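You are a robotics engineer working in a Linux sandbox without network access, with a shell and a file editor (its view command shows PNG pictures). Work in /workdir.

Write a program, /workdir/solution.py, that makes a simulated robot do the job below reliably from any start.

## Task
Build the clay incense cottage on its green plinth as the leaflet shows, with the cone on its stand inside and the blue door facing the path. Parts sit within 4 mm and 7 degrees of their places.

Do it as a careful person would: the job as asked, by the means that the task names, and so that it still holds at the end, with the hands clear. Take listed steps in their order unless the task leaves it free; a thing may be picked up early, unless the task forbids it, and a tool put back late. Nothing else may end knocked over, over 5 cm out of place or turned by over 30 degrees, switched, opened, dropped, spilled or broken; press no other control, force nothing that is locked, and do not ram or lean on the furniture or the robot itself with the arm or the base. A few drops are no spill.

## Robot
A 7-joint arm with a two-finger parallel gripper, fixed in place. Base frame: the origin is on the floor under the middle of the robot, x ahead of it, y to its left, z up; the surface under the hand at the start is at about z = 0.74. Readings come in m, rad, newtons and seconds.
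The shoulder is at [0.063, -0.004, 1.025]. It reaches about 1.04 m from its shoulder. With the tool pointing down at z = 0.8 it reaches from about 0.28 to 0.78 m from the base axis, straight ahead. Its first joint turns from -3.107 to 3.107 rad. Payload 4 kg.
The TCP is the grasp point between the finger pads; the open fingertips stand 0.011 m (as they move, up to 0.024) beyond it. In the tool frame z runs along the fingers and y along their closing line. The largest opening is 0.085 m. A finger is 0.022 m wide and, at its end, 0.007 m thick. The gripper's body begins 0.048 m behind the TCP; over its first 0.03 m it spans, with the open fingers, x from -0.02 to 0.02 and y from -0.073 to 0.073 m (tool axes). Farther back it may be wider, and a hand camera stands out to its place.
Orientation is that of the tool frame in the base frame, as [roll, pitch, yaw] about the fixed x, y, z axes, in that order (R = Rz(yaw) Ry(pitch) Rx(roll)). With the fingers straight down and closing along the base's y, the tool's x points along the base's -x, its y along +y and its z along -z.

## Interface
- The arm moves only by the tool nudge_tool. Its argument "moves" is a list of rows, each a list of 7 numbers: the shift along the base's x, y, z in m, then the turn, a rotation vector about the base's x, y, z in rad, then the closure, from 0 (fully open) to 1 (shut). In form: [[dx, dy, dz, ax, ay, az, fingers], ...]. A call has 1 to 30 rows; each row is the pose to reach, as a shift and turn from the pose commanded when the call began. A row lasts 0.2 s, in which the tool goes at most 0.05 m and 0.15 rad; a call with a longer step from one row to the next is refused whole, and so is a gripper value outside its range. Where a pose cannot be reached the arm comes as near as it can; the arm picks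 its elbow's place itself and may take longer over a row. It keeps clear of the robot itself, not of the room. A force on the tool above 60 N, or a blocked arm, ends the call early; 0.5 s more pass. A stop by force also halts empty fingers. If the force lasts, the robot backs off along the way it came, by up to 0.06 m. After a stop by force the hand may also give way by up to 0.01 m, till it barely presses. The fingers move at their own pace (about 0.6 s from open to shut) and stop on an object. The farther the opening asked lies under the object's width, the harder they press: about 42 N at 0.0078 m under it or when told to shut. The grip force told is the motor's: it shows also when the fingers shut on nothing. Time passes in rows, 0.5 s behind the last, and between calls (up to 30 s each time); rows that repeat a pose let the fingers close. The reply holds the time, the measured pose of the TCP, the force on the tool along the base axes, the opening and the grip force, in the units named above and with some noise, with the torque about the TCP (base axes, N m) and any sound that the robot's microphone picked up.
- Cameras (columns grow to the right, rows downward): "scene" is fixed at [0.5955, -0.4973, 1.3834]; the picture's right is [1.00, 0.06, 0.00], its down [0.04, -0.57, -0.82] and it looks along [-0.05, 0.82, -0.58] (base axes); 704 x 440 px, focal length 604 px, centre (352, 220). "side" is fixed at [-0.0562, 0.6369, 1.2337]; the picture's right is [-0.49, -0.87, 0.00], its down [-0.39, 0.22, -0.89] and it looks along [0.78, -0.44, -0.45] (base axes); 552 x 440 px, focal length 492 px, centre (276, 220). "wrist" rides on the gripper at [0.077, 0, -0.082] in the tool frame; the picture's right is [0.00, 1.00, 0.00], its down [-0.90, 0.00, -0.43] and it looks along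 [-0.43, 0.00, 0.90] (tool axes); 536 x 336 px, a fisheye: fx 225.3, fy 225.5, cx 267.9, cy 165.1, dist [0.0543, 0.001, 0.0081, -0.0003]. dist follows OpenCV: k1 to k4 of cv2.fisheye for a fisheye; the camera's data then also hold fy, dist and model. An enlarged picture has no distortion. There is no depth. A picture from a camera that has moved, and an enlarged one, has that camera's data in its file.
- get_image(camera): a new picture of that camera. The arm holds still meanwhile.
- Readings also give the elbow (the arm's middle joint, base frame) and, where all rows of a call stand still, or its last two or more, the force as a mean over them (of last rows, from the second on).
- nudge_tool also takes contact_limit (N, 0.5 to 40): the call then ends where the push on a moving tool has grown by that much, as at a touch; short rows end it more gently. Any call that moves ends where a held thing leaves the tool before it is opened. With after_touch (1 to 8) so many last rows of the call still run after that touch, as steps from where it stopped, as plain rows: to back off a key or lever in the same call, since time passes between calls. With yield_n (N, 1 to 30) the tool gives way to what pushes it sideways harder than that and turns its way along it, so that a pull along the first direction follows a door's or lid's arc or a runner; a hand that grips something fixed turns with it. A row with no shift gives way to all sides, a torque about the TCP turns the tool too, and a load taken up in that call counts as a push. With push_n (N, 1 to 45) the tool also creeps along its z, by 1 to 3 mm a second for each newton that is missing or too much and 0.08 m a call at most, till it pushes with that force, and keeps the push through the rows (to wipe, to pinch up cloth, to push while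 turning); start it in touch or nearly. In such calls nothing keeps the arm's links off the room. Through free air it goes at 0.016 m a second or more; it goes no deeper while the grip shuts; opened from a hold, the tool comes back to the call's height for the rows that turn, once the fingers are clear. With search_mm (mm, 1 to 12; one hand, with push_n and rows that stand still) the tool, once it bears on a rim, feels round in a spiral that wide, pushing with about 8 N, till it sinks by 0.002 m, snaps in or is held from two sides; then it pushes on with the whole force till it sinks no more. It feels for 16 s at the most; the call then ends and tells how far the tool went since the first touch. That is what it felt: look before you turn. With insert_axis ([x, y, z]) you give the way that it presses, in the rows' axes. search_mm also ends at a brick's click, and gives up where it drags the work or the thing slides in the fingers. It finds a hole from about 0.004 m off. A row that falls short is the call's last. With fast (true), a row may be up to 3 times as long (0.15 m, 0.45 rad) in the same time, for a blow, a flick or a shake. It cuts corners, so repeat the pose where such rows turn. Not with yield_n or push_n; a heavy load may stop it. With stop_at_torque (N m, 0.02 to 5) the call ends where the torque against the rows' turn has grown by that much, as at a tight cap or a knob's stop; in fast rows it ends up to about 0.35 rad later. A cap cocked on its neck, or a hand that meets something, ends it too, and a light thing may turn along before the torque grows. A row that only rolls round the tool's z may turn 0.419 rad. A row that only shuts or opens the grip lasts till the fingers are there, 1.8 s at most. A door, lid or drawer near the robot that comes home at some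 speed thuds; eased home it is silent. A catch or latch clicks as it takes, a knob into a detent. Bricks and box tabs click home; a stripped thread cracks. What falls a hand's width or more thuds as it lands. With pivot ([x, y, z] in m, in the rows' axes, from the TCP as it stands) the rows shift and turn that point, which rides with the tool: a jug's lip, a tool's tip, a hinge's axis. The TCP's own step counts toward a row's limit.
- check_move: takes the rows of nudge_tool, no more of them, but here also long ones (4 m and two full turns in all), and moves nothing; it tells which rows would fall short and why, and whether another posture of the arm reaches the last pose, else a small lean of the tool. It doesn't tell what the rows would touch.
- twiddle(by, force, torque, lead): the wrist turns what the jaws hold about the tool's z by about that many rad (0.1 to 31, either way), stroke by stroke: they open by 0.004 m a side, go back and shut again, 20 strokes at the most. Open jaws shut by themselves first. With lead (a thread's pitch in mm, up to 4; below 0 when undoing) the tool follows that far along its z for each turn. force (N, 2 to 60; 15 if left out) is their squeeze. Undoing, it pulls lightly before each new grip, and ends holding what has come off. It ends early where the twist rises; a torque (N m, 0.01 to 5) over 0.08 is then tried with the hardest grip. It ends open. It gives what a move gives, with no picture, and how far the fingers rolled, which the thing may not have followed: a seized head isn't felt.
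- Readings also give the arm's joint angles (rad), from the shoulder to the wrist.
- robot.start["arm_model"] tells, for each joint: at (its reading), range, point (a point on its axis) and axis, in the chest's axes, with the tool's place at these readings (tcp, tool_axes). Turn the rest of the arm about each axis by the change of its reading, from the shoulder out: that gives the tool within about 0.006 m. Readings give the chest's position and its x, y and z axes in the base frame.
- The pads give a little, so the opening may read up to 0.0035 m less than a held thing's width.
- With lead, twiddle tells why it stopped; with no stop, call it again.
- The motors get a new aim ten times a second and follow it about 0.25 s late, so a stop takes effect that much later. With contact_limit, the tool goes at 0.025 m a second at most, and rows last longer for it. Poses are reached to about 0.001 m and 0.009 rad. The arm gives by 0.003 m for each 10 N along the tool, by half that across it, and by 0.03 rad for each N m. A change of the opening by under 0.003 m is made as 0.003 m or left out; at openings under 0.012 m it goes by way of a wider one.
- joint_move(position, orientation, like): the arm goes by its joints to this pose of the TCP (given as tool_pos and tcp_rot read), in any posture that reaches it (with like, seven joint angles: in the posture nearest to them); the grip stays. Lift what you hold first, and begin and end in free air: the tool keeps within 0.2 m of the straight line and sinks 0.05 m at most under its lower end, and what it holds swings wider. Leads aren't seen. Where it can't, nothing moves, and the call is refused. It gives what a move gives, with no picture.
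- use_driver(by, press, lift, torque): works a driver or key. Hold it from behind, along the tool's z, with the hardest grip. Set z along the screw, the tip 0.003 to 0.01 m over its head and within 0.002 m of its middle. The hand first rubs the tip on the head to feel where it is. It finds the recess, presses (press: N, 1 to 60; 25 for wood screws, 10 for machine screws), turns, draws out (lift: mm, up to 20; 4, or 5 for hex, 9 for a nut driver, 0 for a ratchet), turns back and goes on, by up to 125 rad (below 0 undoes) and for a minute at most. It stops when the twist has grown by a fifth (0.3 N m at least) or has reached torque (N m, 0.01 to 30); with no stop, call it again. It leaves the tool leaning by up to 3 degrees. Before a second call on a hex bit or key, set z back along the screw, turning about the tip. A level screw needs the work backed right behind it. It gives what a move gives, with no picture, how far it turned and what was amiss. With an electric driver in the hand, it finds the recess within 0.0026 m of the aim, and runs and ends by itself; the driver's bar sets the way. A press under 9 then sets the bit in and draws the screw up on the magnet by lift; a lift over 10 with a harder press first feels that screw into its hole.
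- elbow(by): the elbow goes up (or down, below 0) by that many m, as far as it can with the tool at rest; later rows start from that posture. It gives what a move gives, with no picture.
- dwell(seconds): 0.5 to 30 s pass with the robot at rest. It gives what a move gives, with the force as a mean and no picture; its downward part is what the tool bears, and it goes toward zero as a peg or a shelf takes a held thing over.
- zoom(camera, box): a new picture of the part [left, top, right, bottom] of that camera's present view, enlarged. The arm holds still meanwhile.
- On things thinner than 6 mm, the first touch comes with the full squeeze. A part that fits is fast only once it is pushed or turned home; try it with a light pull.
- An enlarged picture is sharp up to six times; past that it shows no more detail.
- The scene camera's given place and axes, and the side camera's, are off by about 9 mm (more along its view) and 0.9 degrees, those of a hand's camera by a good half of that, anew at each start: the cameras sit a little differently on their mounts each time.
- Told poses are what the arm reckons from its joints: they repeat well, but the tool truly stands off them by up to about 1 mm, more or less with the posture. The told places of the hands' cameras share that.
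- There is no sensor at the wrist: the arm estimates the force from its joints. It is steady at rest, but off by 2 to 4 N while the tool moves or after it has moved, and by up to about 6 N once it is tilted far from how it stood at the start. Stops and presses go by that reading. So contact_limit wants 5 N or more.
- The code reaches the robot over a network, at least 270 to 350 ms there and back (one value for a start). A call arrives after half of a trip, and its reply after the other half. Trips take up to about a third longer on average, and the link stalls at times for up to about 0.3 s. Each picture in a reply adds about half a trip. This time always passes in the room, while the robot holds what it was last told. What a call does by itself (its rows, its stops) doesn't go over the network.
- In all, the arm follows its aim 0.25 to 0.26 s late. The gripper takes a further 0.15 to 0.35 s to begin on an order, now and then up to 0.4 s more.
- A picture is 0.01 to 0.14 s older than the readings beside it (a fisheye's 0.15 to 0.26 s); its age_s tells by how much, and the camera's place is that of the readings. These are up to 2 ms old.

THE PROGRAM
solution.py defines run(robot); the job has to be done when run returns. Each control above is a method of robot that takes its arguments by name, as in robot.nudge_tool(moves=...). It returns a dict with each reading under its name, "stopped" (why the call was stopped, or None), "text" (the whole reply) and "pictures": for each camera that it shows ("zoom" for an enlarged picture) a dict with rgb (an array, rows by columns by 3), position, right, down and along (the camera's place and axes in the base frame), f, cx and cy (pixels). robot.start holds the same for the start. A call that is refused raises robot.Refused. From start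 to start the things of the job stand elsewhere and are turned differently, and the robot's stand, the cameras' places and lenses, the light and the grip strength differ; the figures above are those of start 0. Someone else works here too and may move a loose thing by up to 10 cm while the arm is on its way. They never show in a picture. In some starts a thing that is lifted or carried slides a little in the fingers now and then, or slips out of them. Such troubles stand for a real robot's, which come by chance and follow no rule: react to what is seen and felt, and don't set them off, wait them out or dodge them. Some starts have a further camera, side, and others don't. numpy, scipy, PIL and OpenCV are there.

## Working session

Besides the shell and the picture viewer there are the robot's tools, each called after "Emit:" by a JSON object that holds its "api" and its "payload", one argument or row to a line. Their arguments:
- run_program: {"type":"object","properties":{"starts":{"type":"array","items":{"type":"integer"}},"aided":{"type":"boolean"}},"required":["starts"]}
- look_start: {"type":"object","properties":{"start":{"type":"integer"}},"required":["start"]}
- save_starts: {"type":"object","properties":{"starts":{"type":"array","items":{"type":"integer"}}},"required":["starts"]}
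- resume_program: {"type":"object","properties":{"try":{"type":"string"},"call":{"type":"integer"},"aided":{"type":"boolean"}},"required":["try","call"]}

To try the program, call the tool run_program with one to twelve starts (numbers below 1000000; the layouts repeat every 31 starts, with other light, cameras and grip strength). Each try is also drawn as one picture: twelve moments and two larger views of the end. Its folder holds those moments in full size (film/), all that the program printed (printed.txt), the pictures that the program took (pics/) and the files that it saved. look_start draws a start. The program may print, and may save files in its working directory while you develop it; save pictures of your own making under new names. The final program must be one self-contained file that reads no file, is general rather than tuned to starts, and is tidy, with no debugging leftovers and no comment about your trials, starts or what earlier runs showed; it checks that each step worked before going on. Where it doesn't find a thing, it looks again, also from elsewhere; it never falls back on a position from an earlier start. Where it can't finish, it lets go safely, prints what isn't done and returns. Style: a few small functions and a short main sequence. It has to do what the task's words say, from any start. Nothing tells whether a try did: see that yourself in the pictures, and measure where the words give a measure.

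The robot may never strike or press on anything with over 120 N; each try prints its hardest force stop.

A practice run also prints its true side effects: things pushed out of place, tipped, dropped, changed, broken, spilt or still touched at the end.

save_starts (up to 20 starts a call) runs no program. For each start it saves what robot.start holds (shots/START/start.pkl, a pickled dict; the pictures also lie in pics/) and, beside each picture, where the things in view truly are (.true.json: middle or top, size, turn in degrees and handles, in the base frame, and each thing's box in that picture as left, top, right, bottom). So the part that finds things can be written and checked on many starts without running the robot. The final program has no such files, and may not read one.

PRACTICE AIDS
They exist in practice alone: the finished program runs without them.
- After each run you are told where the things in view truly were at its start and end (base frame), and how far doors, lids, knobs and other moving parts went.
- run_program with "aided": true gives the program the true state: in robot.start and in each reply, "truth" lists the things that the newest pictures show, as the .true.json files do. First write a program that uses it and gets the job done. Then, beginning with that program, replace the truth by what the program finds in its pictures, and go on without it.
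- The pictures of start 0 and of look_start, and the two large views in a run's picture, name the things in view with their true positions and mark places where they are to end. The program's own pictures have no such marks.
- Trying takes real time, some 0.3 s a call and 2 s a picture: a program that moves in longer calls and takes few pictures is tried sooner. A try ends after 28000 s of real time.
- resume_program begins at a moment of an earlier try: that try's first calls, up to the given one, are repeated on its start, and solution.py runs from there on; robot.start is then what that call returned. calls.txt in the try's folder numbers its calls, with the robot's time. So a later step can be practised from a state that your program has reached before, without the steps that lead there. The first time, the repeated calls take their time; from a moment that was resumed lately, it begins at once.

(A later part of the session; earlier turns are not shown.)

```bash
cd /workdir; D=$(ls -d runs/* | tail -1); grep -v '^None' $D/printed.txt | cut -c1-200
```

```text
fell short
fell short
cal [0.662  0.3181 0.7563] [0.     0.     0.6697] 0.97 [ 0.0027 -0.0022  0.0068] [-0.0009 -0.0003  0.0007]
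== stand lean 0.0 twists 0.1118203165284597 -0.07795377271940218
found [-0.1127 -0.5185  0.    ] 0.9941860465116279
grip 0.0317 [-1.9873 -0.7815  1.    ]
plinth [-0.1141  0.421   0.    ] 0.9873417721518988
  peck (0, 0) [ 0.8 -0.8 12.9] [ 0.4 -0.   0.8] stopped in row 6: the force on
placed [-0.0286 -0.585  -2.4603] -0.18937996924921097 0.9941176470588236
== cone lean 0.0 twists -0.013894407545255838 -0.07885846518905781
found [-0.9091  0.0411  0.    ] 0.9868421052631579
grip 0.0152 [ 0.0091 -0.5411 -0.3   ]
on [0.2169 0.185  0.    ] 0.993006993006993
  peck (0, 0) [ 1.4 -1.1 10. ] [ 0.5 -1.1  3. ] stopped in row 5: the force on
placed [ 0.8557 -0.949   3.6642] 0.8395639849190041 0.9866666666666667
== post lean 0.30000000000000004 twists 0.5466835449467977 0.28952496935785366
found [-0.4992  1.8356  0.    ] 0.9815950920245399
fell short
grip 0.0 [-15.3098  -7.2047  25.5989]
plinth [0.0985 0.8804 0.    ] 0.9940828402366864
  peck (0, 0) [ 0.8 -1.7 12.5] [-0.3 -1.3 -8.3] None
placed [0. 0. 0.] -4.614489277120554e-16 0.0
== post lean 0.0 twists 0.4362691846401576 0.143218063259285
found [-0.924  0.585  0.   ] 0.9880239520958084
grip 0.0201 [-0.076 -0.185 -0.4  ]
plinth [0.067  1.0849 0.    ] 0.9934640522875817
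  peck (0, 0) [-2.8 -0.4 12.8] [-2.5 -0.7 12. ] stopped in row 3: the force on
  peck (0.7, 0) [-0.6 -0.6 12.9] [-0.6  0.9  0.7] stopped in row 6: the force on
placed [-0.1089 -0.0361 -3.2776] 0.07365502826006806 0.845679012345679
== post lean 0.1 twists -0.2981533409231414 0.2292312674622483
found [-0.6099  0.8552  0.    ] 0.9397590361445783
grip 0.0205 [ 0.569   1.0254 -0.0808]
plinth [-0.2792  0.0187  0.    ] 0.989247311827957
  peck (0, 0) [ 3.4 -4.5 12.7] [ 3.1 -2.9 11.7] stopped in row 3: the force on
  peck (0.7, 0) [ 2.  -1.3 12.6] [ 0.6 -0.4 -0.3] stopped in row 6: the force on
placed [-1.2139 -1.9027 -2.989 ] 0.24145508197720275 0.9024390243902439
== post lean 0.0 twists 0.25427420190576866 0.1265004410975208
found [-0.2182  0.088   0.    ] 0.9506172839506173
grip 0.0201 [-0.2818  0.112   0.1   ]
plinth [0.3019 0.9744 0.    ] 0.9791666666666666
fell short
  peck (0, 0) [ 0.1 -3.6 13.2] [ 0.3 -2.2 11.9] stopped in row 4: the force on
  peck (0.7, 0) [ 0.9  0.2 12.8] [ 0.6 -0.8  1.2] stopped in row 6: the force on
placed [ 0.515  -0.2934 -3.3503] -0.14262591925299148 0.8571428571428571
== round wall lean 0.0 twists 0.1531075401795694 0.13434427925744297
found [-0.0491 -0.1714  0.    ] 0.9637681159420289
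grip 0.0059 [-0.0509 -0.0286 -0.3   ]
post [-41.141   34.4102 -10.    ] 0.3137254901960784
post [ 40.6328  33.7258 -10.    ] 0.43478260869565216
  peck (0, 0) [-0.7 -0.3 72.9] [-1.2  0.4  3.3] stopped in row 17: the force o
placed [ 0.5543 -0.3213 -0.8862] 0.19691806315853083 0.9847328244274809
== square wall lean 0.0 twists -0.08965287761075036 -1.374947648879071
found [-0.4756 -0.313   0.    ] 0.9818181818181818
grip 0.0059 [-0.3244 -0.087   0.    ]
post [-41.925  -33.0905 -10.    ] 0.0
post [-40.8508  33.3638 -10.    ] 0.35185185185185186
  peck (0, 0) [  9.  -11.9  75.2] [  7.6 -11.2   4.1] stopped in row 17: the force o
placed [-22.7864   3.1502 104.581 ] 1.8783440827616107 0.4461538461538462
== square wall lean 0.0 twists 0.0731503151921844 -1.3975813799623789
found [ 0.6799 -0.3183  0.    ] 0.5897435897435898
grip 0.0059 [-0.4799 -0.1817  0.    ]
fell short
post [ 42.0246 -32.3648 -10.    ] 0.40789473684210525
post [ 42.5848  33.6293 -10.    ] 0.5185185185185185
fell short
  peck (0, 0) [-46.6 -24.3  90.7] [-33.2 -21.6  84.4] fell short
  peck (0.7, 0) [-25.5 -18.8  82.9] [-14.1 -16.1  77.5] fell short
  peck (-0.7, 0) [ -7.3 -12.8  77.3] [ -5.6 -11.9  77.4] stopped in row 3: the force on
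  peck (0, 0.7) [-2.6 -8.3 76.9] [-2.8 -7.1 76.9] stopped in row 3: the force on
  peck (0, -0.7) [ 0.1 -5.2 76. ] [ 1.3 -3.3 76.1] stopped in row 4: the force on
  peck (1.4, 0) [ 1.1 -3.  75.6] [ 1.5 -1.8 75.6] stopped in row 3: the force on
  peck (-1.4, 0) [ 1.  -1.5 75.6] [-0.6 -0.3 75.5] stopped in row 4: the force on
  peck (1, 1) [-1.2  0.5 75.1] [-0.9  1.2 75. ] stopped in row 3: the force on
  peck (-1, 1) [-1.5  0.7 75.3] [-1.3  0.6 75.4] stopped in row 3: the force on
  peck (-1, -1) [-0.5  0.2 75.2] [-0.1 -0.1 75.3] stopped in row 3: the force on
  peck (1, -1) [ 0.9 -0.6 75.2] [ 1.1 -1.3 75.3] stopped in row 3: the force on
  peck (0, 1.4) [-0.3 -1.2 75.3] [-0.2 -0.3 75.2] stopped in row 3: the force on
  peck (0, -1.4) [-0.1 -0.6 75.1] [-0.1 -1.2 75.3] stopped in row 3: the force on
placed [37.1448 -0.2299 -7.2314] 1.3486613934382325 0.1724137931034483
== door wall lean 0.0 twists -0.009016981460368001 0.23245285380204628
found [ 6.3131 -2.3729  0.    ] 0.9931972789115646
grip 0.0059 [ 0.1869 -0.0271  0.9   ]
post [-41.925  -33.0905 -10.    ] 0.0
post [ 44.9106 -32.2806 -10.    ] 0.0945945945945946
fell short
  peck (0, 0) [-4.4  7.1 72.2] [-2.5  8.  27.7] stopped in row 12: the force o
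placed [26.6605  3.459  94.961 ] 5.5114658242632935 0.22
== roof lean 0.2 twists 0.2621780842522652 -1.480946757387113
found [-0.6838 -0.3926  0.    ] 0.9797297297297297
grip 0.0281 [-0.2985 -0.2464  0.2831]
fell short
post [-41.925  -33.0905 -10.    ] 0.0
post [-45.3231  37.6411 -10.    ] 0.057971014492753624
post [ 42.8095 -32.2465 -10.    ] 0.0
post [ 42.9957  33.2806 -10.    ] 0.3230769230769231
fell short
  peck (0, 0) [ 3.9  5.4 14.8] [ 4.4  4.7 14.2] stopped in row 2: the force on
  peck (0.7, 0) [ 6.5  1.6 12.6] [ 6.7  1.6 13.1] stopped in row 1: the force on
  peck (-0.7, 0) [ 1.8  2.2 11.3] [1.9 2.4 8.2] stopped in row 3: the force on
  peck (0, 0.7) [ 2.1  0.5 11.1] [1.2 1.7 6.9] stopped in row 4: the force on
  peck (0, -0.7) [ 0.6 -1.6 10.6] [ 0.2 -1.2  7.2] stopped in row 4: the force on
  peck (1.4, 0) [ 1.7 -0.6  9.6] [1.8 0.6 6.6] stopped in row 4: the force on
  peck (-1.4, 0) [-0.5 -1.1  9.5] [-1.3  1.1  6.6] stopped in row 4: the force on
  peck (1, 1) [ 0.9 -1.6 10.6] [ 0.7 -0.1  6.4] stopped in row 5: the force on
  peck (-1, 1) [-0.6  0.8 10.8] [-0.2  1.9  6.6] stopped in row 4: the force on
  peck (-1, -1) [-1.  -2.  10.7] [-1.1 -1.   6.7] stopped in row 5: the force on
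  peck (1, -1) [ 1.7 -2.  10.4] [ 1.  -0.2  6.2] stopped in row 5: the force on
  peck (0, 1.4) [ 0.3 -0.   9.7] [0.5 1.4 6.8] stopped in row 5: the force on
  peck (0, -1.4) [ 0.9 -3.1 10.4] [-0.3 -1.5  7. ] stopped in row 4: the force on
placed [-0.8476  0.06    3.0362] -0.2824860399066493 0.3103448275862069
== chimney lean 0.0 twists -0.06672759044013521 -0.08494328247277982
found [-0.1692 -0.3818  0.    ] 0.9915254237288136
grip 0.0205 [-0.3308  0.3818  0.3   ]
on [0.2632 1.4649 0.    ] 0.30952380952380953
  peck (0, 0) [-3.1 -3.5 12.6] [-2.2 -2.3 12.1] stopped in row 3: the force on
  peck (0.7, 0) [-1.1 -1.4 13.4] [-0.9 -1.1 12.3] stopped in row 3: the force on
  peck (-0.7, 0) [-1.3 -1.4 12.5] [-1.2 -0.7 12.4] stopped in row 3: the force on
  peck (0, 0.7) [ 0.4  0.5 12.3] [ 0.2  1.5 -2.3] stopped in row 6: the force on
placed [ 0. -0.  0.] 1.6105191837899028e-16 0.0
[{'name': 'cottage plinth', 'centre': [0.669, 0.311, 0.75], 'size': [0.16, 0.15, 0.02], 'yaw': 38.0, 'tilt': 0, 'foot_top_z': [0.74, 0.76]}, {'name': 'grooved post', 'centre': [0.843, 0.018, 0.78], 's
```

```bash
cd /workdir; ls; ls runs; wc -l src/*; cat src/a_geom.py src/b_shapes.py src/c_see.py
```

```text
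pics
runs
shots
solution.py
src
start0
tmp
tools
002_start0
004_start0
005_start0
006_start0
007_start0
008_start0
   54 src/a_geom.py
   41 src/b_shapes.py
  123 src/c_see.py
  114 src/d_arm.py
   53 src/e_eye.py
  111 src/z_exp.py
  496 total
"""Builds the clay incense cottage on its plinth, guided by the wrist camera."""
from dataclasses import dataclass, field

import cv2
import numpy as np
from scipy.ndimage import gaussian_filter1d, map_coordinates
from scipy.optimize import least_squares
from scipy.spatial.transform import Rotation

MM = 0.001
UP = np.array([0.0, 0.0, 1.0])


# ---------------------------------------------------------------- geometry

def pose(shift=(0, 0, 0), turn=(0, 0, 0)):
    """4 x 4 pose from a shift and a rotation vector."""
    out = np.eye(4)
    out[:3, :3] = Rotation.from_rotvec(turn).as_matrix()
    out[:3, 3] = shift
    return out


def upright(x, y, z, yaw=0.0):
    return pose((x, y, z), (0, 0, yaw))


def apply(frame, points):
    return np.asarray(points) @ frame[:3, :3].T + frame[:3, 3]


def turn_of(frame):
    return Rotation.from_matrix(frame[:3, :3]).as_rotvec()


def wrap(angle, period=2 * np.pi):
    return (angle + period / 2) % period - period / 2


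def disc(radius, z, x=0.0, y=0.0):
    """Rim points of a level disc; sizes in mm."""
    a = np.linspace(0, 2 * np.pi, 32, endpoint=False)
    return np.c_[x + radius * np.cos(a), y + radius * np.sin(a), np.full(32, z)] * MM


def plate(half_x, half_y, z, x=0.0, y=0.0, corner=0.0):
    """Rim points of a level rectangle with cut corners; sizes in mm."""
    cuts = {(corner, 0.0), (0.0, corner), (0.3 * corner, 0.3 * corner)}
    return np.array([(x + i * (half_x - u), y + j * (half_y - v), z)
                     for i in (-1, 1) for j in (-1, 1) for u, v in sorted(cuts)]) * MM


def solid(*sections):
    return np.vstack(sections)


# ---------------------------------------------------------------- the kit
# A shape is a list of (colour, convex piece). A part's origin is the middle of its foot,
# the plinth's is the middle of its round hole, with the path toward -y.

@dataclass
class Kind:
    shape: list
    width: float       # between the pads
    height: float
    tip: float         # the fingertips stay this far above the foot
    sink: float        # how deep it goes into its seat
    sides: int         # ways to take it, round its axis
    turns: int         # ways it fits its seat, round its axis


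def wall(half):
    return Kind([("white", plate(half - 0.4, 2.9, 65))], 6 * MM, 66 * MM, 44 * MM, 70 * MM, 2, 2)


SOCKETS = [(x, y) for x in (-42, 42) for y in (-34, 34)]
RAILS = [solid(*(plate(h, h, z, x, y, 1.5) for h, z in ((2.2, 0), (3.2, 1.5), (3.2, 78), (2.2, 79.4))))
         for x in (-6.7, 6.7) for y in (-6.7, 6.7)]
HOLES = [("hole", plate(10.7, 10.7, -1, x, y)) for x, y in SOCKETS] + [("hole", disc(17, -1))]
KINDS = {
    "stand": Kind([("blue", solid(disc(14.5, 0), disc(16, 2), disc(16, 22.5), disc(14, 25)))],
                  32 * MM, 25 * MM, 12 * MM, 10 * MM, 24, 24),
    "cone": Kind([("purple", solid(disc(7.9, 0), disc(7.35, 17), disc(2.35, 30.3)))],
                 15 * MM, 31 * MM, 9 * MM, 7 * MM, 24, 24),
    "post": Kind([("brown", p) for p in RAILS + [solid(plate(5.5, 5.5, 0), plate(5.5, 5.5, 79.4))]],
                 20 * MM, 80 * MM, 52 * MM, 10 * MM, 4, 4),
    "round wall": wall(36), "square wall": wall(28), "door wall": wall(36),
    "roof": Kind([("red", solid(plate(60.5, 52.4, 0), plate(60.5, 52.4, 14), plate(13.5, 13.5, 55))),
                  ("red", solid(plate(14, 14, 50), plate(14, 14, 77.5)))],
                 28 * MM, 78 * MM, 58 * MM, 8 * MM, 4, 2),
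    "chimney": Kind([("orange", solid(disc(8, 0), disc(8, 24))),
                     ("orange", solid(disc(10.2, 24), disc(10.2, 28.5), disc(9.5, 29.3)))],
                    20 * MM, 30 * MM, 14 * MM, 10 * MM, 24, 24),
}
PLINTH_HEIGHT = 18 * MM


# ---------------------------------------------------------------- seeing

def colour_score(colour, red, blue, light):
    """How well pixels match a colour: above 0 they do, near 1 fully."""
    if colour == "hole":
        return -3 * light
    if colour == "green":
        return np.minimum(-red - 0.22, 0.2 - blue) * 4
    if colour == "blue":
        return np.minimum(-red - 0.22, blue - 0.33) * 5
    if colour == "purple":
        return np.minimum(red - 0.1, blue - 0.3) * 4
    if colour == "brown":
        return np.minimum.reduce([red - 0.13 + 0.1 * np.minimum(-0.25 - light, 0), 0.5 - red, 0.1 - blue]) * 9
    if colour == "orange":
        return np.minimum(red - 0.3, -blue - 0.3 * red - 0.08) * 5
    if colour == "red":
        return np.minimum.reduce([red - 0.4, blue + 0.4 * red - 0.03, 0.3 - blue]) * 5
    if colour == "white":
        return (blue - 0.5 * abs(red + 0.1) + 0.25 * light - 0.14) * 12


class View:
    """A picture without distortion, with the pose of the camera that took it."""

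    def __init__(self, picture, mount, wood):
        axes = np.c_[picture["right"], picture["down"], picture["along"]]
        self.told = pose(picture["position"], Rotation.from_matrix(axes).as_rotvec())
        self.camera = self.told @ mount
        self.f, self.centre = picture["f"], np.array([picture["cx"], picture["cy"]]) - 0.5
        self.rgb = picture["rgb"]
        self.size = np.array(picture["rgb"].shape[1::-1])
        log = np.log(cv2.GaussianBlur(picture["rgb"].astype(np.float32), (0, 0), 1.0) + 8)
        self.tones = np.dstack([log[..., 0] - log[..., 1], log[..., 2] - log[..., 1], log.mean(2)]) - wood
        self.scores = {}

    def score(self, colour):
        if colour not in self.scores:
            score = colour_score(colour, *np.moveaxis(self.tones, 2, 0))
            self.scores[colour] = score if colour == "hole" else np.clip(score, -1, 1)
        return self.scores[colour]

    def project(self, points):
        local = (points - self.camera[:3, 3]) @ self.camera[:3, :3]
        return local[..., :2] / np.maximum(local[..., 2:], 0.01) * self.f + self.centre

    def on_level(self, pixels, z):
        """Where the rays through these pixels meet the level z."""
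        rays = np.c_[(pixels - self.centre) / self.f, np.ones(len(pixels))] @ self.camera[:3, :3].T
        return self.camera[:3, 3] + rays * (z - self.camera[2, 3]) / np.minimum(rays[:, 2:], -0.01)

    def scale(self, points):
        """Pixels to the metre at these points."""
        return self.f / np.maximum((points - self.camera[:3, 3]) @ self.camera[:3, 2], 0.01)


def outline(view, shape, place):
    """Points along a shape's outline in a view: colour, own coordinates, outward normals."""
    hulls = []
    for _, piece in shape:
        pixels = view.project(apply(place, piece))
        order = cv2.convexHull(pixels.astype(np.float32), returnPoints=False)[:, 0]
        side = np.roll(pixels[order], -1, 0) - pixels[order]
        length = np.maximum(np.linalg.norm(side, axis=1), 1e-6)
        hulls.append((piece[order], pixels[order], np.c_[side[:, 1], -side[:, 0]] / length[:, None], length))
    for (colour, _), (corners, _, normals, length) in zip(shape, hulls):
        ends = np.cumsum(length)
        along = np.arange(3, ends[-1], max(6, ends[-1] / 200))
        i = np.searchsorted(ends, along)
        points = corners[(i + 1) % len(ends)] + (corners[i] - corners[(i + 1) % len(ends)]) * (
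            (ends[i] - along) / length[i])[:, None]
        outside = view.project(apply(place, points)) + 2 * normals[i]
        keep = ((outside > 4) & (outside < view.size - 5)).all(1)
        for (other, _), (_, pixels, sides, _) in zip(shape, hulls):
            if other == colour:
                keep &= ((outside[:, None] - pixels) * sides).sum(2).max(1) > 0
        yield colour, points[keep], normals[i][keep]


def find_edges(view, shape, place, reach):
    """The picture's edges within reach of a shape's outline, and the share that has one."""
    found, total = [(np.zeros((0, 3)), np.zeros((0, 2)), np.zeros((0, 2)))], 1
    for colour, points, normals in outline(view, shape, place):
        if not len(points):
            continue
        world = apply(place, points)
        span = reach * view.scale(world).mean()
        steps = np.arange(-span - 3, span + 3, 0.5)
        lines = view.project(world)[:, None] + normals[:, None] * steps[:, None]
        profile = map_coordinates(view.score(colour), (lines[..., 1], lines[..., 0]), order=1, mode="nearest")
        drop = -10 * gaussian_filter1d(profile, 2, axis=1, order=1, mode="nearest")
        best = (drop * (1 - 0.3 * (steps / steps[0]) ** 2)).argmax(1)
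        rows = np.arange(len(best))
        good = (drop[rows, best] > 0.4) & (abs(steps[best]) <= span + 0.5)
        found.append((points[good], lines[rows, best][good], normals[good]))
        total += len(points)
    points, pixels, normals = (np.vstack(column) for column in zip(*found))
    return points, pixels, normals, len(points) / total


def misfit(view, place, edges):
    """How far, in m, the edges lie from the outline."""
    world = apply(place, edges[0])
    return ((view.project(world) - edges[1]) * edges[2]).sum(1) / view.scale(world)


FLAT = np.array([20 * MM, 20 * MM, 0, 0, 0, 0.3])


def fit(view, shape, place, freedom=FLAT, reaches=(5, 3, 1.5, 0.8)):
    """Moves a shape, in its own axes, onto its edges. Gives the pose and the share of the outline met."""
    step = np.zeros(6)

    def moved(x):
        return place @ pose(x[:3] * freedom[:3], x[3:] * freedom[3:])

    for reach in reaches:
        edges = find_edges(view, shape, moved(step), reach * MM)
        step = least_squares(lambda x: np.r_[misfit(view, moved(x), edges) / (0.2 * reach * MM), 0.5 * x],
                             step, loss="cauchy", max_nfev=15).x
    return moved(step), find_edges(view, shape, moved(step), 0.5 * MM)[3]
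```

```bash
cd /workdir; cat src/d_arm.py src/e_eye.py src/z_exp.py
```

```text
# ---------------------------------------------------------------- moving

FULL_OPENING = 0.085
FINGERTIP = 0.0235
DOWN = pose(turn=(np.pi, 0, 0))


def hand_pose(point, yaw, lean=0.0):
    """Tool pointing down with its camera toward yaw; a lean tips the fingers that way."""
    return upright(*point, yaw) @ pose(turn=(0, -lean, 0)) @ DOWN


def lifted(frame, by):
    return pose(by * UP) @ frame


def split(tool):
    """A tool pose as its tilt from straight down (a rotation vector) and its yaw."""
    axis = np.cross(-UP, tool[:3, 2])
    tilt = axis / max(np.linalg.norm(axis), 1e-9) * np.arccos(np.clip(-tool[2, 2], -1, 1))
    level = pose(turn=-tilt) @ tool
    return tilt, np.arctan2(level[1, 0], level[0, 0])


def between(start, goal, step, turn_step=0.12):
    """Poses along the straight way to goal, at most a step apart."""
    shift, turn = goal[:3, 3] - start[:3, 3], turn_of(goal @ start.T)
    count = int(np.ceil(max(np.linalg.norm(shift) / step, np.linalg.norm(turn) / turn_step, 1)))
    way = [pose(turn=turn * k / count) @ start for k in range(1, count + 1)]
    for k, tool in enumerate(way, 1):
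        tool[:3, 3] = start[:3, 3] + shift * k / count
    return way


class Arm:
    """Absolute moves on top of the robot's relative ones."""

    def __init__(self, robot):
        self.robot = robot
        model = robot.start["arm_model"]
        joints = np.array(model["point"])
        self.shoulder = np.array(robot.start["chest position"]) + [*joints[0, :2], joints[1, 2]]
        self.hand_length = np.linalg.norm(joints[5] - model["tcp"])
        self.span = np.linalg.norm(joints[3] - joints[1]) + np.linalg.norm(joints[5] - joints[3]) - 4 * MM
        self.asked_opening = FULL_OPENING
        self.read(robot.start)
        self.aim = self.now

    def read(self, reply):
        self.now = pose(reply["tool_pos"], Rotation.from_euler("xyz", reply["tcp_rot"]).as_rotvec())
        self.opening, self.roll = reply["opening"], reply["joint angles"][6]

    def bearing(self, point):
        return np.arctan2(point[1] - self.shoulder[1], point[0] - self.shoulder[0])

    def twist(self, tool):
        """Roughly what the last joint reads at this pose."""
        return wrap(split(tool)[1] - self.bearing(tool[:3, 3] - self.hand_length * tool[:3, 2]))

    def overreach(self, tool):
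        return np.linalg.norm(tool[:3, 3] - self.hand_length * tool[:3, 2] - self.shoulder) - self.span

    def in_reach(self, tool, pivot=None):
        """The pose, tipped outward about the pivot as little as brings it within reach."""
        pivot = tool[:3, 3] if pivot is None else pivot
        bearing = self.bearing(pivot)
        tip = pose(pivot) @ pose(turn=0.004 * np.array([np.sin(bearing), -np.cos(bearing), 0])) @ pose(-pivot)
        for _ in range(250):
            if self.overreach(tool) <= 0:
                break
            tool = tip @ tool
        return tool

    def follow(self, way, step=0.04, **options):
        """Goes through the poses. Gives the reason for an early stop, or None."""
        rows = []
        for start, goal in zip([self.aim] + way, way):
            rows += between(start, goal, step)
        closure = float(np.clip(1 - self.asked_opening / FULL_OPENING, 0, 1))
        for first in range(0, len(rows), 30):
            batch = rows[first:first + 30]
            reply = self.robot.nudge_tool(moves=[
                [*(row[:3, 3] - self.aim[:3, 3]).tolist(), *turn_of(row @ self.aim.T).tolist(), closure]
                for row in batch], **options)
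            self.read(reply)
            if reply["stopped"] or np.linalg.norm(self.now[:3, 3] - batch[-1][:3, 3]) > 3 * MM:
                self.aim = self.now
                return reply["stopped"] or "fell short"
            self.aim = between(batch[-1], self.now, np.linalg.norm(self.now[:3, 3] - batch[-1][:3, 3]) / 3.5 + 1e-9)[0]
        return None

    def set_opening(self, opening):
        self.asked_opening = opening
        return self.follow([self.aim])

    def travel(self, goal, height):
        """Goes to goal with the TCP at least this high on the way, never winding the wrist past its end."""
        start = self.aim
        (tilt0, yaw0), (tilt1, yaw1) = split(start), split(goal)
        twist0 = self.roll + wrap(self.twist(start) - self.roll)
        swing = self.twist(goal) - twist0 + wrap(self.bearing(goal[:3, 3]) - self.bearing(start[:3, 3]))
        swing += wrap(yaw1 - yaw0 - swing)
        ends = [lifted(tool, max(0.0, height - tool[2, 3])) for tool in (start, goal)]
        count = int(max(np.linalg.norm(ends[1][:3, 3] - ends[0][:3, 3]) / 0.038,
                        (abs(swing) + np.linalg.norm(tilt1 - tilt0)) / 0.115)) + 1
        way = between(start, ends[0], 0.03) if start[2, 3] < height - MM else []
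        for t in np.linspace(0, 1, count + 1)[1:]:
            point = ends[0][:3, 3] * (1 - t) + ends[1][:3, 3] * t
            way.append(pose(point, tilt0 * (1 - t) + tilt1 * t) @ hand_pose((0, 0, 0), yaw0 + swing * t))
        if goal[2, 3] < height - MM:
            way += between(ends[1], goal, 0.03)
        return self.follow([self.in_reach(tool) for tool in way], step=0.045)


# ---------------------------------------------------------------- the wrist camera

class Eye:
    """Takes enlarged wrist pictures, corrected for how the camera sits on its mount."""

    def __init__(self, robot, arm):
        self.robot, self.arm = robot, arm
        self.lens = robot.start["pictures"]["wrist"]
        self.mount, self.wood = np.eye(4), np.array([0.15, -0.25, 4.9])
        self.told = np.linalg.inv(arm.now) @ View(self.lens, self.mount, self.wood).told

    def shoot(self, target, radius):
        """A view of the ball of this radius round the target."""
        local = apply(np.linalg.inv(self.arm.now @ self.told @ self.mount), target)
        angle = np.arctan2(np.hypot(*local[:2]), local[2])
        middle = local[:2] / (np.hypot(*local[:2]) + 1e-9) * angle * (1 + self.lens["dist"][0] * angle ** 2)
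        middle = middle * self.lens["f"] + [self.lens["cx"], self.lens["cy"]]
        half = self.lens["f"] * np.arctan(radius / np.linalg.norm(local))
        size = np.array(self.lens["rgb"].shape[1::-1])
        box = np.r_[np.clip(middle - half, 0, size - 20), np.clip(middle + half, 20, size)]
        picture = self.robot.zoom(camera="wrist", box=box.tolist())["pictures"]["zoom"]
        return View(picture, self.mount, self.wood)

    def above(self, point, tool, height):
        """A pose turned like tool, with the camera straight over the point and the TCP at this height."""
        offset = tool[:3, :3] @ (self.told @ self.mount)[:3, 3]
        tool = tool.copy()
        tool[:3, 3] = [point[0] - offset[0], point[1] - offset[1], height]
        tool = self.arm.in_reach(tool, tool[:3, 3] + offset)
        return lifted(tool, max(0.0, height - tool[2, 3]))

    def calibrate(self, views, plinth):
        """Finds the mount's error from views of the plinth. Gives its pose and the worst view's match."""
        def place(x):
            for view in views:
                view.camera = view.told @ pose(x[:3], x[3:6])
            return plinth @ upright(*x[6:])

        def errors(x, found, reach):
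            frame = place(x)
            return np.concatenate([misfit(v, frame, e) / (0.2 * reach * MM) for v, e in zip(views, found)]
                                  + [x[:6] / 0.01])

        x = np.zeros(10)
        seen = [fit(view, HOLES, plinth, FLAT + [0, 0, 10 * MM, 0, 0, 0], (9, 6, 3, 1.5))[0] for view in views]
        for reach in (1.5, 1.5, 1, 0.8):
            found = [find_edges(view, HOLES, frame, reach * MM) for view, frame in zip(views, seen)]
            x = least_squares(errors, x, args=(found, reach), loss="soft_l1", x_scale=MM).x
            seen = [place(x)] * len(views)
        self.mount = pose(x[:3], x[3:6])
        return seen[0], min(find_edges(view, HOLES, seen[0], 0.7 * MM)[3] for view in views)

import pickle
np.set_printoptions(precision=4,suppress=True,linewidth=200)
LOG=[]
def run(robot):
    try: run2(robot)
    finally: pickle.dump(LOG,open('log.pkl','wb'))
def run2(robot):
    arm=Arm(robot); eye=Eye(robot,arm)
    T=list(robot.start['truth'])
    def P(t): return upright(*t['centre'][:2],t['foot_top_z'][0],np.radians(t['yaw']))
    def get(n): return [P(t) for t in T if n in t['name']]
    plinth=get('plinth')[0]@pose((0,.01,.018))
    def shoot(tag,target,r,**k):
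        v=eye.shoot(target,r); LOG.append(dict(tag=tag,rgb=v.rgb,camera=v.camera,told=v.told,f=v.f,centre=v.centre,tool=arm.now,**k)); return v
    views=[]; b=arm.bearing(plinth[:3,3])
    s=np.sign(arm.roll)
    for tw,lean,h in ((1.6*s,0,.88),(0,0,.87),(0,.5,.88),(0,.3,1.0),(-1.6*s,0,.88)):
        print(arm.travel(eye.above(plinth[:3,3],hand_pose((0,0,0),b+tw,lean),h),.87))
        views.append(shoot('cal',plinth[:3,3],.085))
    plinth,q=eye.calibrate(views,plinth); print('cal',plinth[:3,3],turn_of(plinth),q,eye.mount[:3,3],turn_of(eye.mount))
    table=plinth[2,3]-PLINTH_HEIGHT
    def grasp_of(kind,spin,lean):
        g=hand_pose((0,0,kind.tip+.011*abs(np.sin(lean))+.010*np.cos(lean)),spin,lean)
        return g@pose((0,0,.010-FINGERTIP))
    def plan(kind,place,seat):
        best=[]
        for lean in np.arange(0,.9,.1):
            for i in range(kind.sides):
                g=grasp_of(kind,2*np.pi*i/kind.sides,lean)
                a=place@g
                if arm.overreach(lifted(a,.02))>0 or abs(arm.twist(a))>2.4: continue
                for j in range(kind.turns):
                    st=seat@upright(0,0,0,2*np.pi*j/kind.turns); c=st@g
                    over=arm.overreach(lifted(c,kind.sink+.004))
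                    if over>(0.03 if kind.turns==2 and kind.sides==2 else 0) or abs(arm.twist(c))>2.4: continue
                    best.append((lean*3+max(over,0)*50+.1*abs(arm.twist(a))+.1*abs(arm.twist(c)),len(best),g,st,lean))
        return min(best)[2:]
    def move(name,place,seat,target):
        kind=KINDS[name]; g,st,lean=plan(kind,place,seat); spin=np.linalg.inv(seat)@st
        print('==',name,'lean',lean,'twists',arm.twist(place@g),arm.twist(st@g))
        arm.asked_opening=kind.width+.022
        H=.87 if name!='chimney' else .94
        arm.travel(eye.above(place[:3,3],place@g,.87),H)
        top=apply(place,(0,0,kind.height))
        v=shoot('top '+name,top,{'roof':.085}.get(name,.05 if 'wall' in name else .025))
        p,q=fit(v,kind.shape,place); print('found',(p[:3,3]-place[:3,3])*1000,q)
        if kind.sides==24: p[:3,:3]=place[:3,:3]
        arm.travel(lifted(p@g,.03),.87); print(arm.follow([p@g],step=.01,contact_limit=8))
        arm.set_opening(0); print('grip',arm.opening,(arm.now[:3,3]-(p@g)[:3,3])*1000)
        held=np.linalg.inv(arm.now)@p; held[1,3]=0; held[:3,:3]=g[:3,:3].T
        rr={'roof':.09}.get(name,.055 if kind.height>.05 else .028)
        shoot('A '+name,apply(p,(0,0,kind.height/2)),rr,held=held)
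        print(arm.follow([lifted(arm.aim,.02)],step=.01))
        H=max(.85,seat[2,3]+kind.sink+.015)+g[2,3]
        print(arm.travel(eye.above(st[:3,3],st@g,H),H))
        seat=target(); st=seat@spin
        goal=st@np.linalg.inv(held)
        foot=lambda h: arm.in_reach(lifted(goal,h),st[:3,3]+UP*min(h,kind.sink))
        print(arm.travel(foot(kind.sink+.008),H))
        shoot('B '+name,apply(arm.now@held,(0,0,kind.height/2)),rr,held=held)
        for off in [(0,0),(.7,0),(-.7,0),(0,.7),(0,-.7),(1.4,0),(-1.4,0),(1,1),(-1,1),(-1,-1),(1,-1),(0,1.4),(0,-1.4)]:
            goal=st@pose((off[0]*MM,off[1]*MM,0))@np.linalg.inv(held)
            arm.follow([foot(kind.sink+.003)],step=.005)
            e0=(np.linalg.inv(st)@arm.now@held)[:3,3]*1000
            r=arm.follow([foot(h) for h in np.linspace(kind.sink,-.008,max(6,int(kind.sink/.004)))],step=.005,contact_limit=6)
            e=(np.linalg.inv(st)@arm.now@held)[:3,3]*1000
            print('  peck',off,e0.round(1),e.round(1),str(r)[:30])
            if e[2]<kind.sink*1000-3: break
        shoot('C '+name,apply(arm.now@held,(0,0,kind.height/2)),rr,held=held)
        arm.set_opening(kind.width+.012)
        arm.follow([arm.in_reach(lifted(arm.aim,.035))],step=.01)
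        H=max(.87,st[2,3]+kind.height+.04)
        arm.travel(eye.above(st[:3,3],arm.aim,H),H)
        v=shoot('D '+name,apply(st,(0,0,kind.height)),{'roof':.085}.get(name,.055 if 'wall' in name else .025))
        p,q=fit(v,kind.shape,st,FLAT+[0,0,10*MM,0,0,0]); d=np.linalg.inv(st)@p; print('placed',d[:3,3]*1000,np.degrees(turn_of(d)[2]),q)
        return p
    def on_plinth(local,free):
        def f():
            v=shoot('plinth',plinth[:3,3],.085); p,q=fit(v,[HOLES[i] for i in free],plinth,reaches=(2,1,.8)); print('plinth',(np.linalg.inv(plinth)@p)[:3,3]*1000,q)
            return p@local
        return f
    def on_part(name,place,local):
        def f():
            kind=KINDS[name]; v=shoot('on '+name,apply(place,(0,0,kind.height)),.085 if name=='roof' else .03); p,q=fit(v,kind.shape,place,reaches=(3,1.5,.8)); print('on',(np.linalg.inv(place)@p)[:3,3]*1000,q)
            if kind.sides==24: p[:3,:3]=place[:3,:3]
            return p@local
        return f
    L=pose((0,0,-.010)); stand=move('stand',get('stand')[0],plinth@L,on_plinth(L,range(5)))
    stand[:3,:3]=plinth[:3,:3]; stand[2,3]=(plinth@L)[2,3]
    L=pose((0,0,.018)); move('cone',get('cone')[0],stand@L,on_part('stand',stand,L))
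    posts={}
    for i,((x,y),p) in enumerate(zip(SOCKETS,get('post'))):
        L=pose((x*MM,y*MM,-.010)); posts[x,y]=move('post',p,plinth@L,on_plinth(L,range(i,4)))
        posts[x,y][2,3]=(plinth@L)[2,3]
    def on_posts(keys,seat):
        def f():
            v=shoot('posts',seat[:3,3]*[1,1,0]+[0,0,.828],.075); c=[]
            for k in keys:
                p,q=fit(v,KINDS['post'].shape,posts[k],reaches=(2,1,.8)); c.append(p[:3,3]); print('post',apply(np.linalg.inv(plinth),p[:3,3])*1000,q)
            out=seat.copy(); out[:2,3]=np.mean(c,0)[:2]
            if len(c)==2: out=out@upright(0,0,0,wrap(np.arctan2(*(c[1]-c[0])[1::-1])-turn_of(seat)[2],np.pi))
            return out
        return f
    sq=get('square')
    for name,p,keys in (('round wall',get('round')[0],[(-42,34),(42,34)]),('square wall',sq[0],[(-42,-34),(-42,34)]),('square wall',sq[1],[(42,-34),(42,34)]),('door wall',get('door')[0],[(-42,-34),(42,-34)])):
        seat=plinth@upright(*np.mean(keys,0)*MM,0,np.pi/2 if 'square' in name else 0)
        move(name,p,seat,on_posts(keys,seat))
    seat=plinth@pose((0,0,.062)); roof=move('roof',get('roof')[0],seat,on_posts(SOCKETS,seat))
    L=pose((0,0,.068)); move('chimney',get('chimney')[0],roof@L,on_part('roof',roof,L))
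    print([t for t in robot.get_image(camera='scene')['truth']])
```

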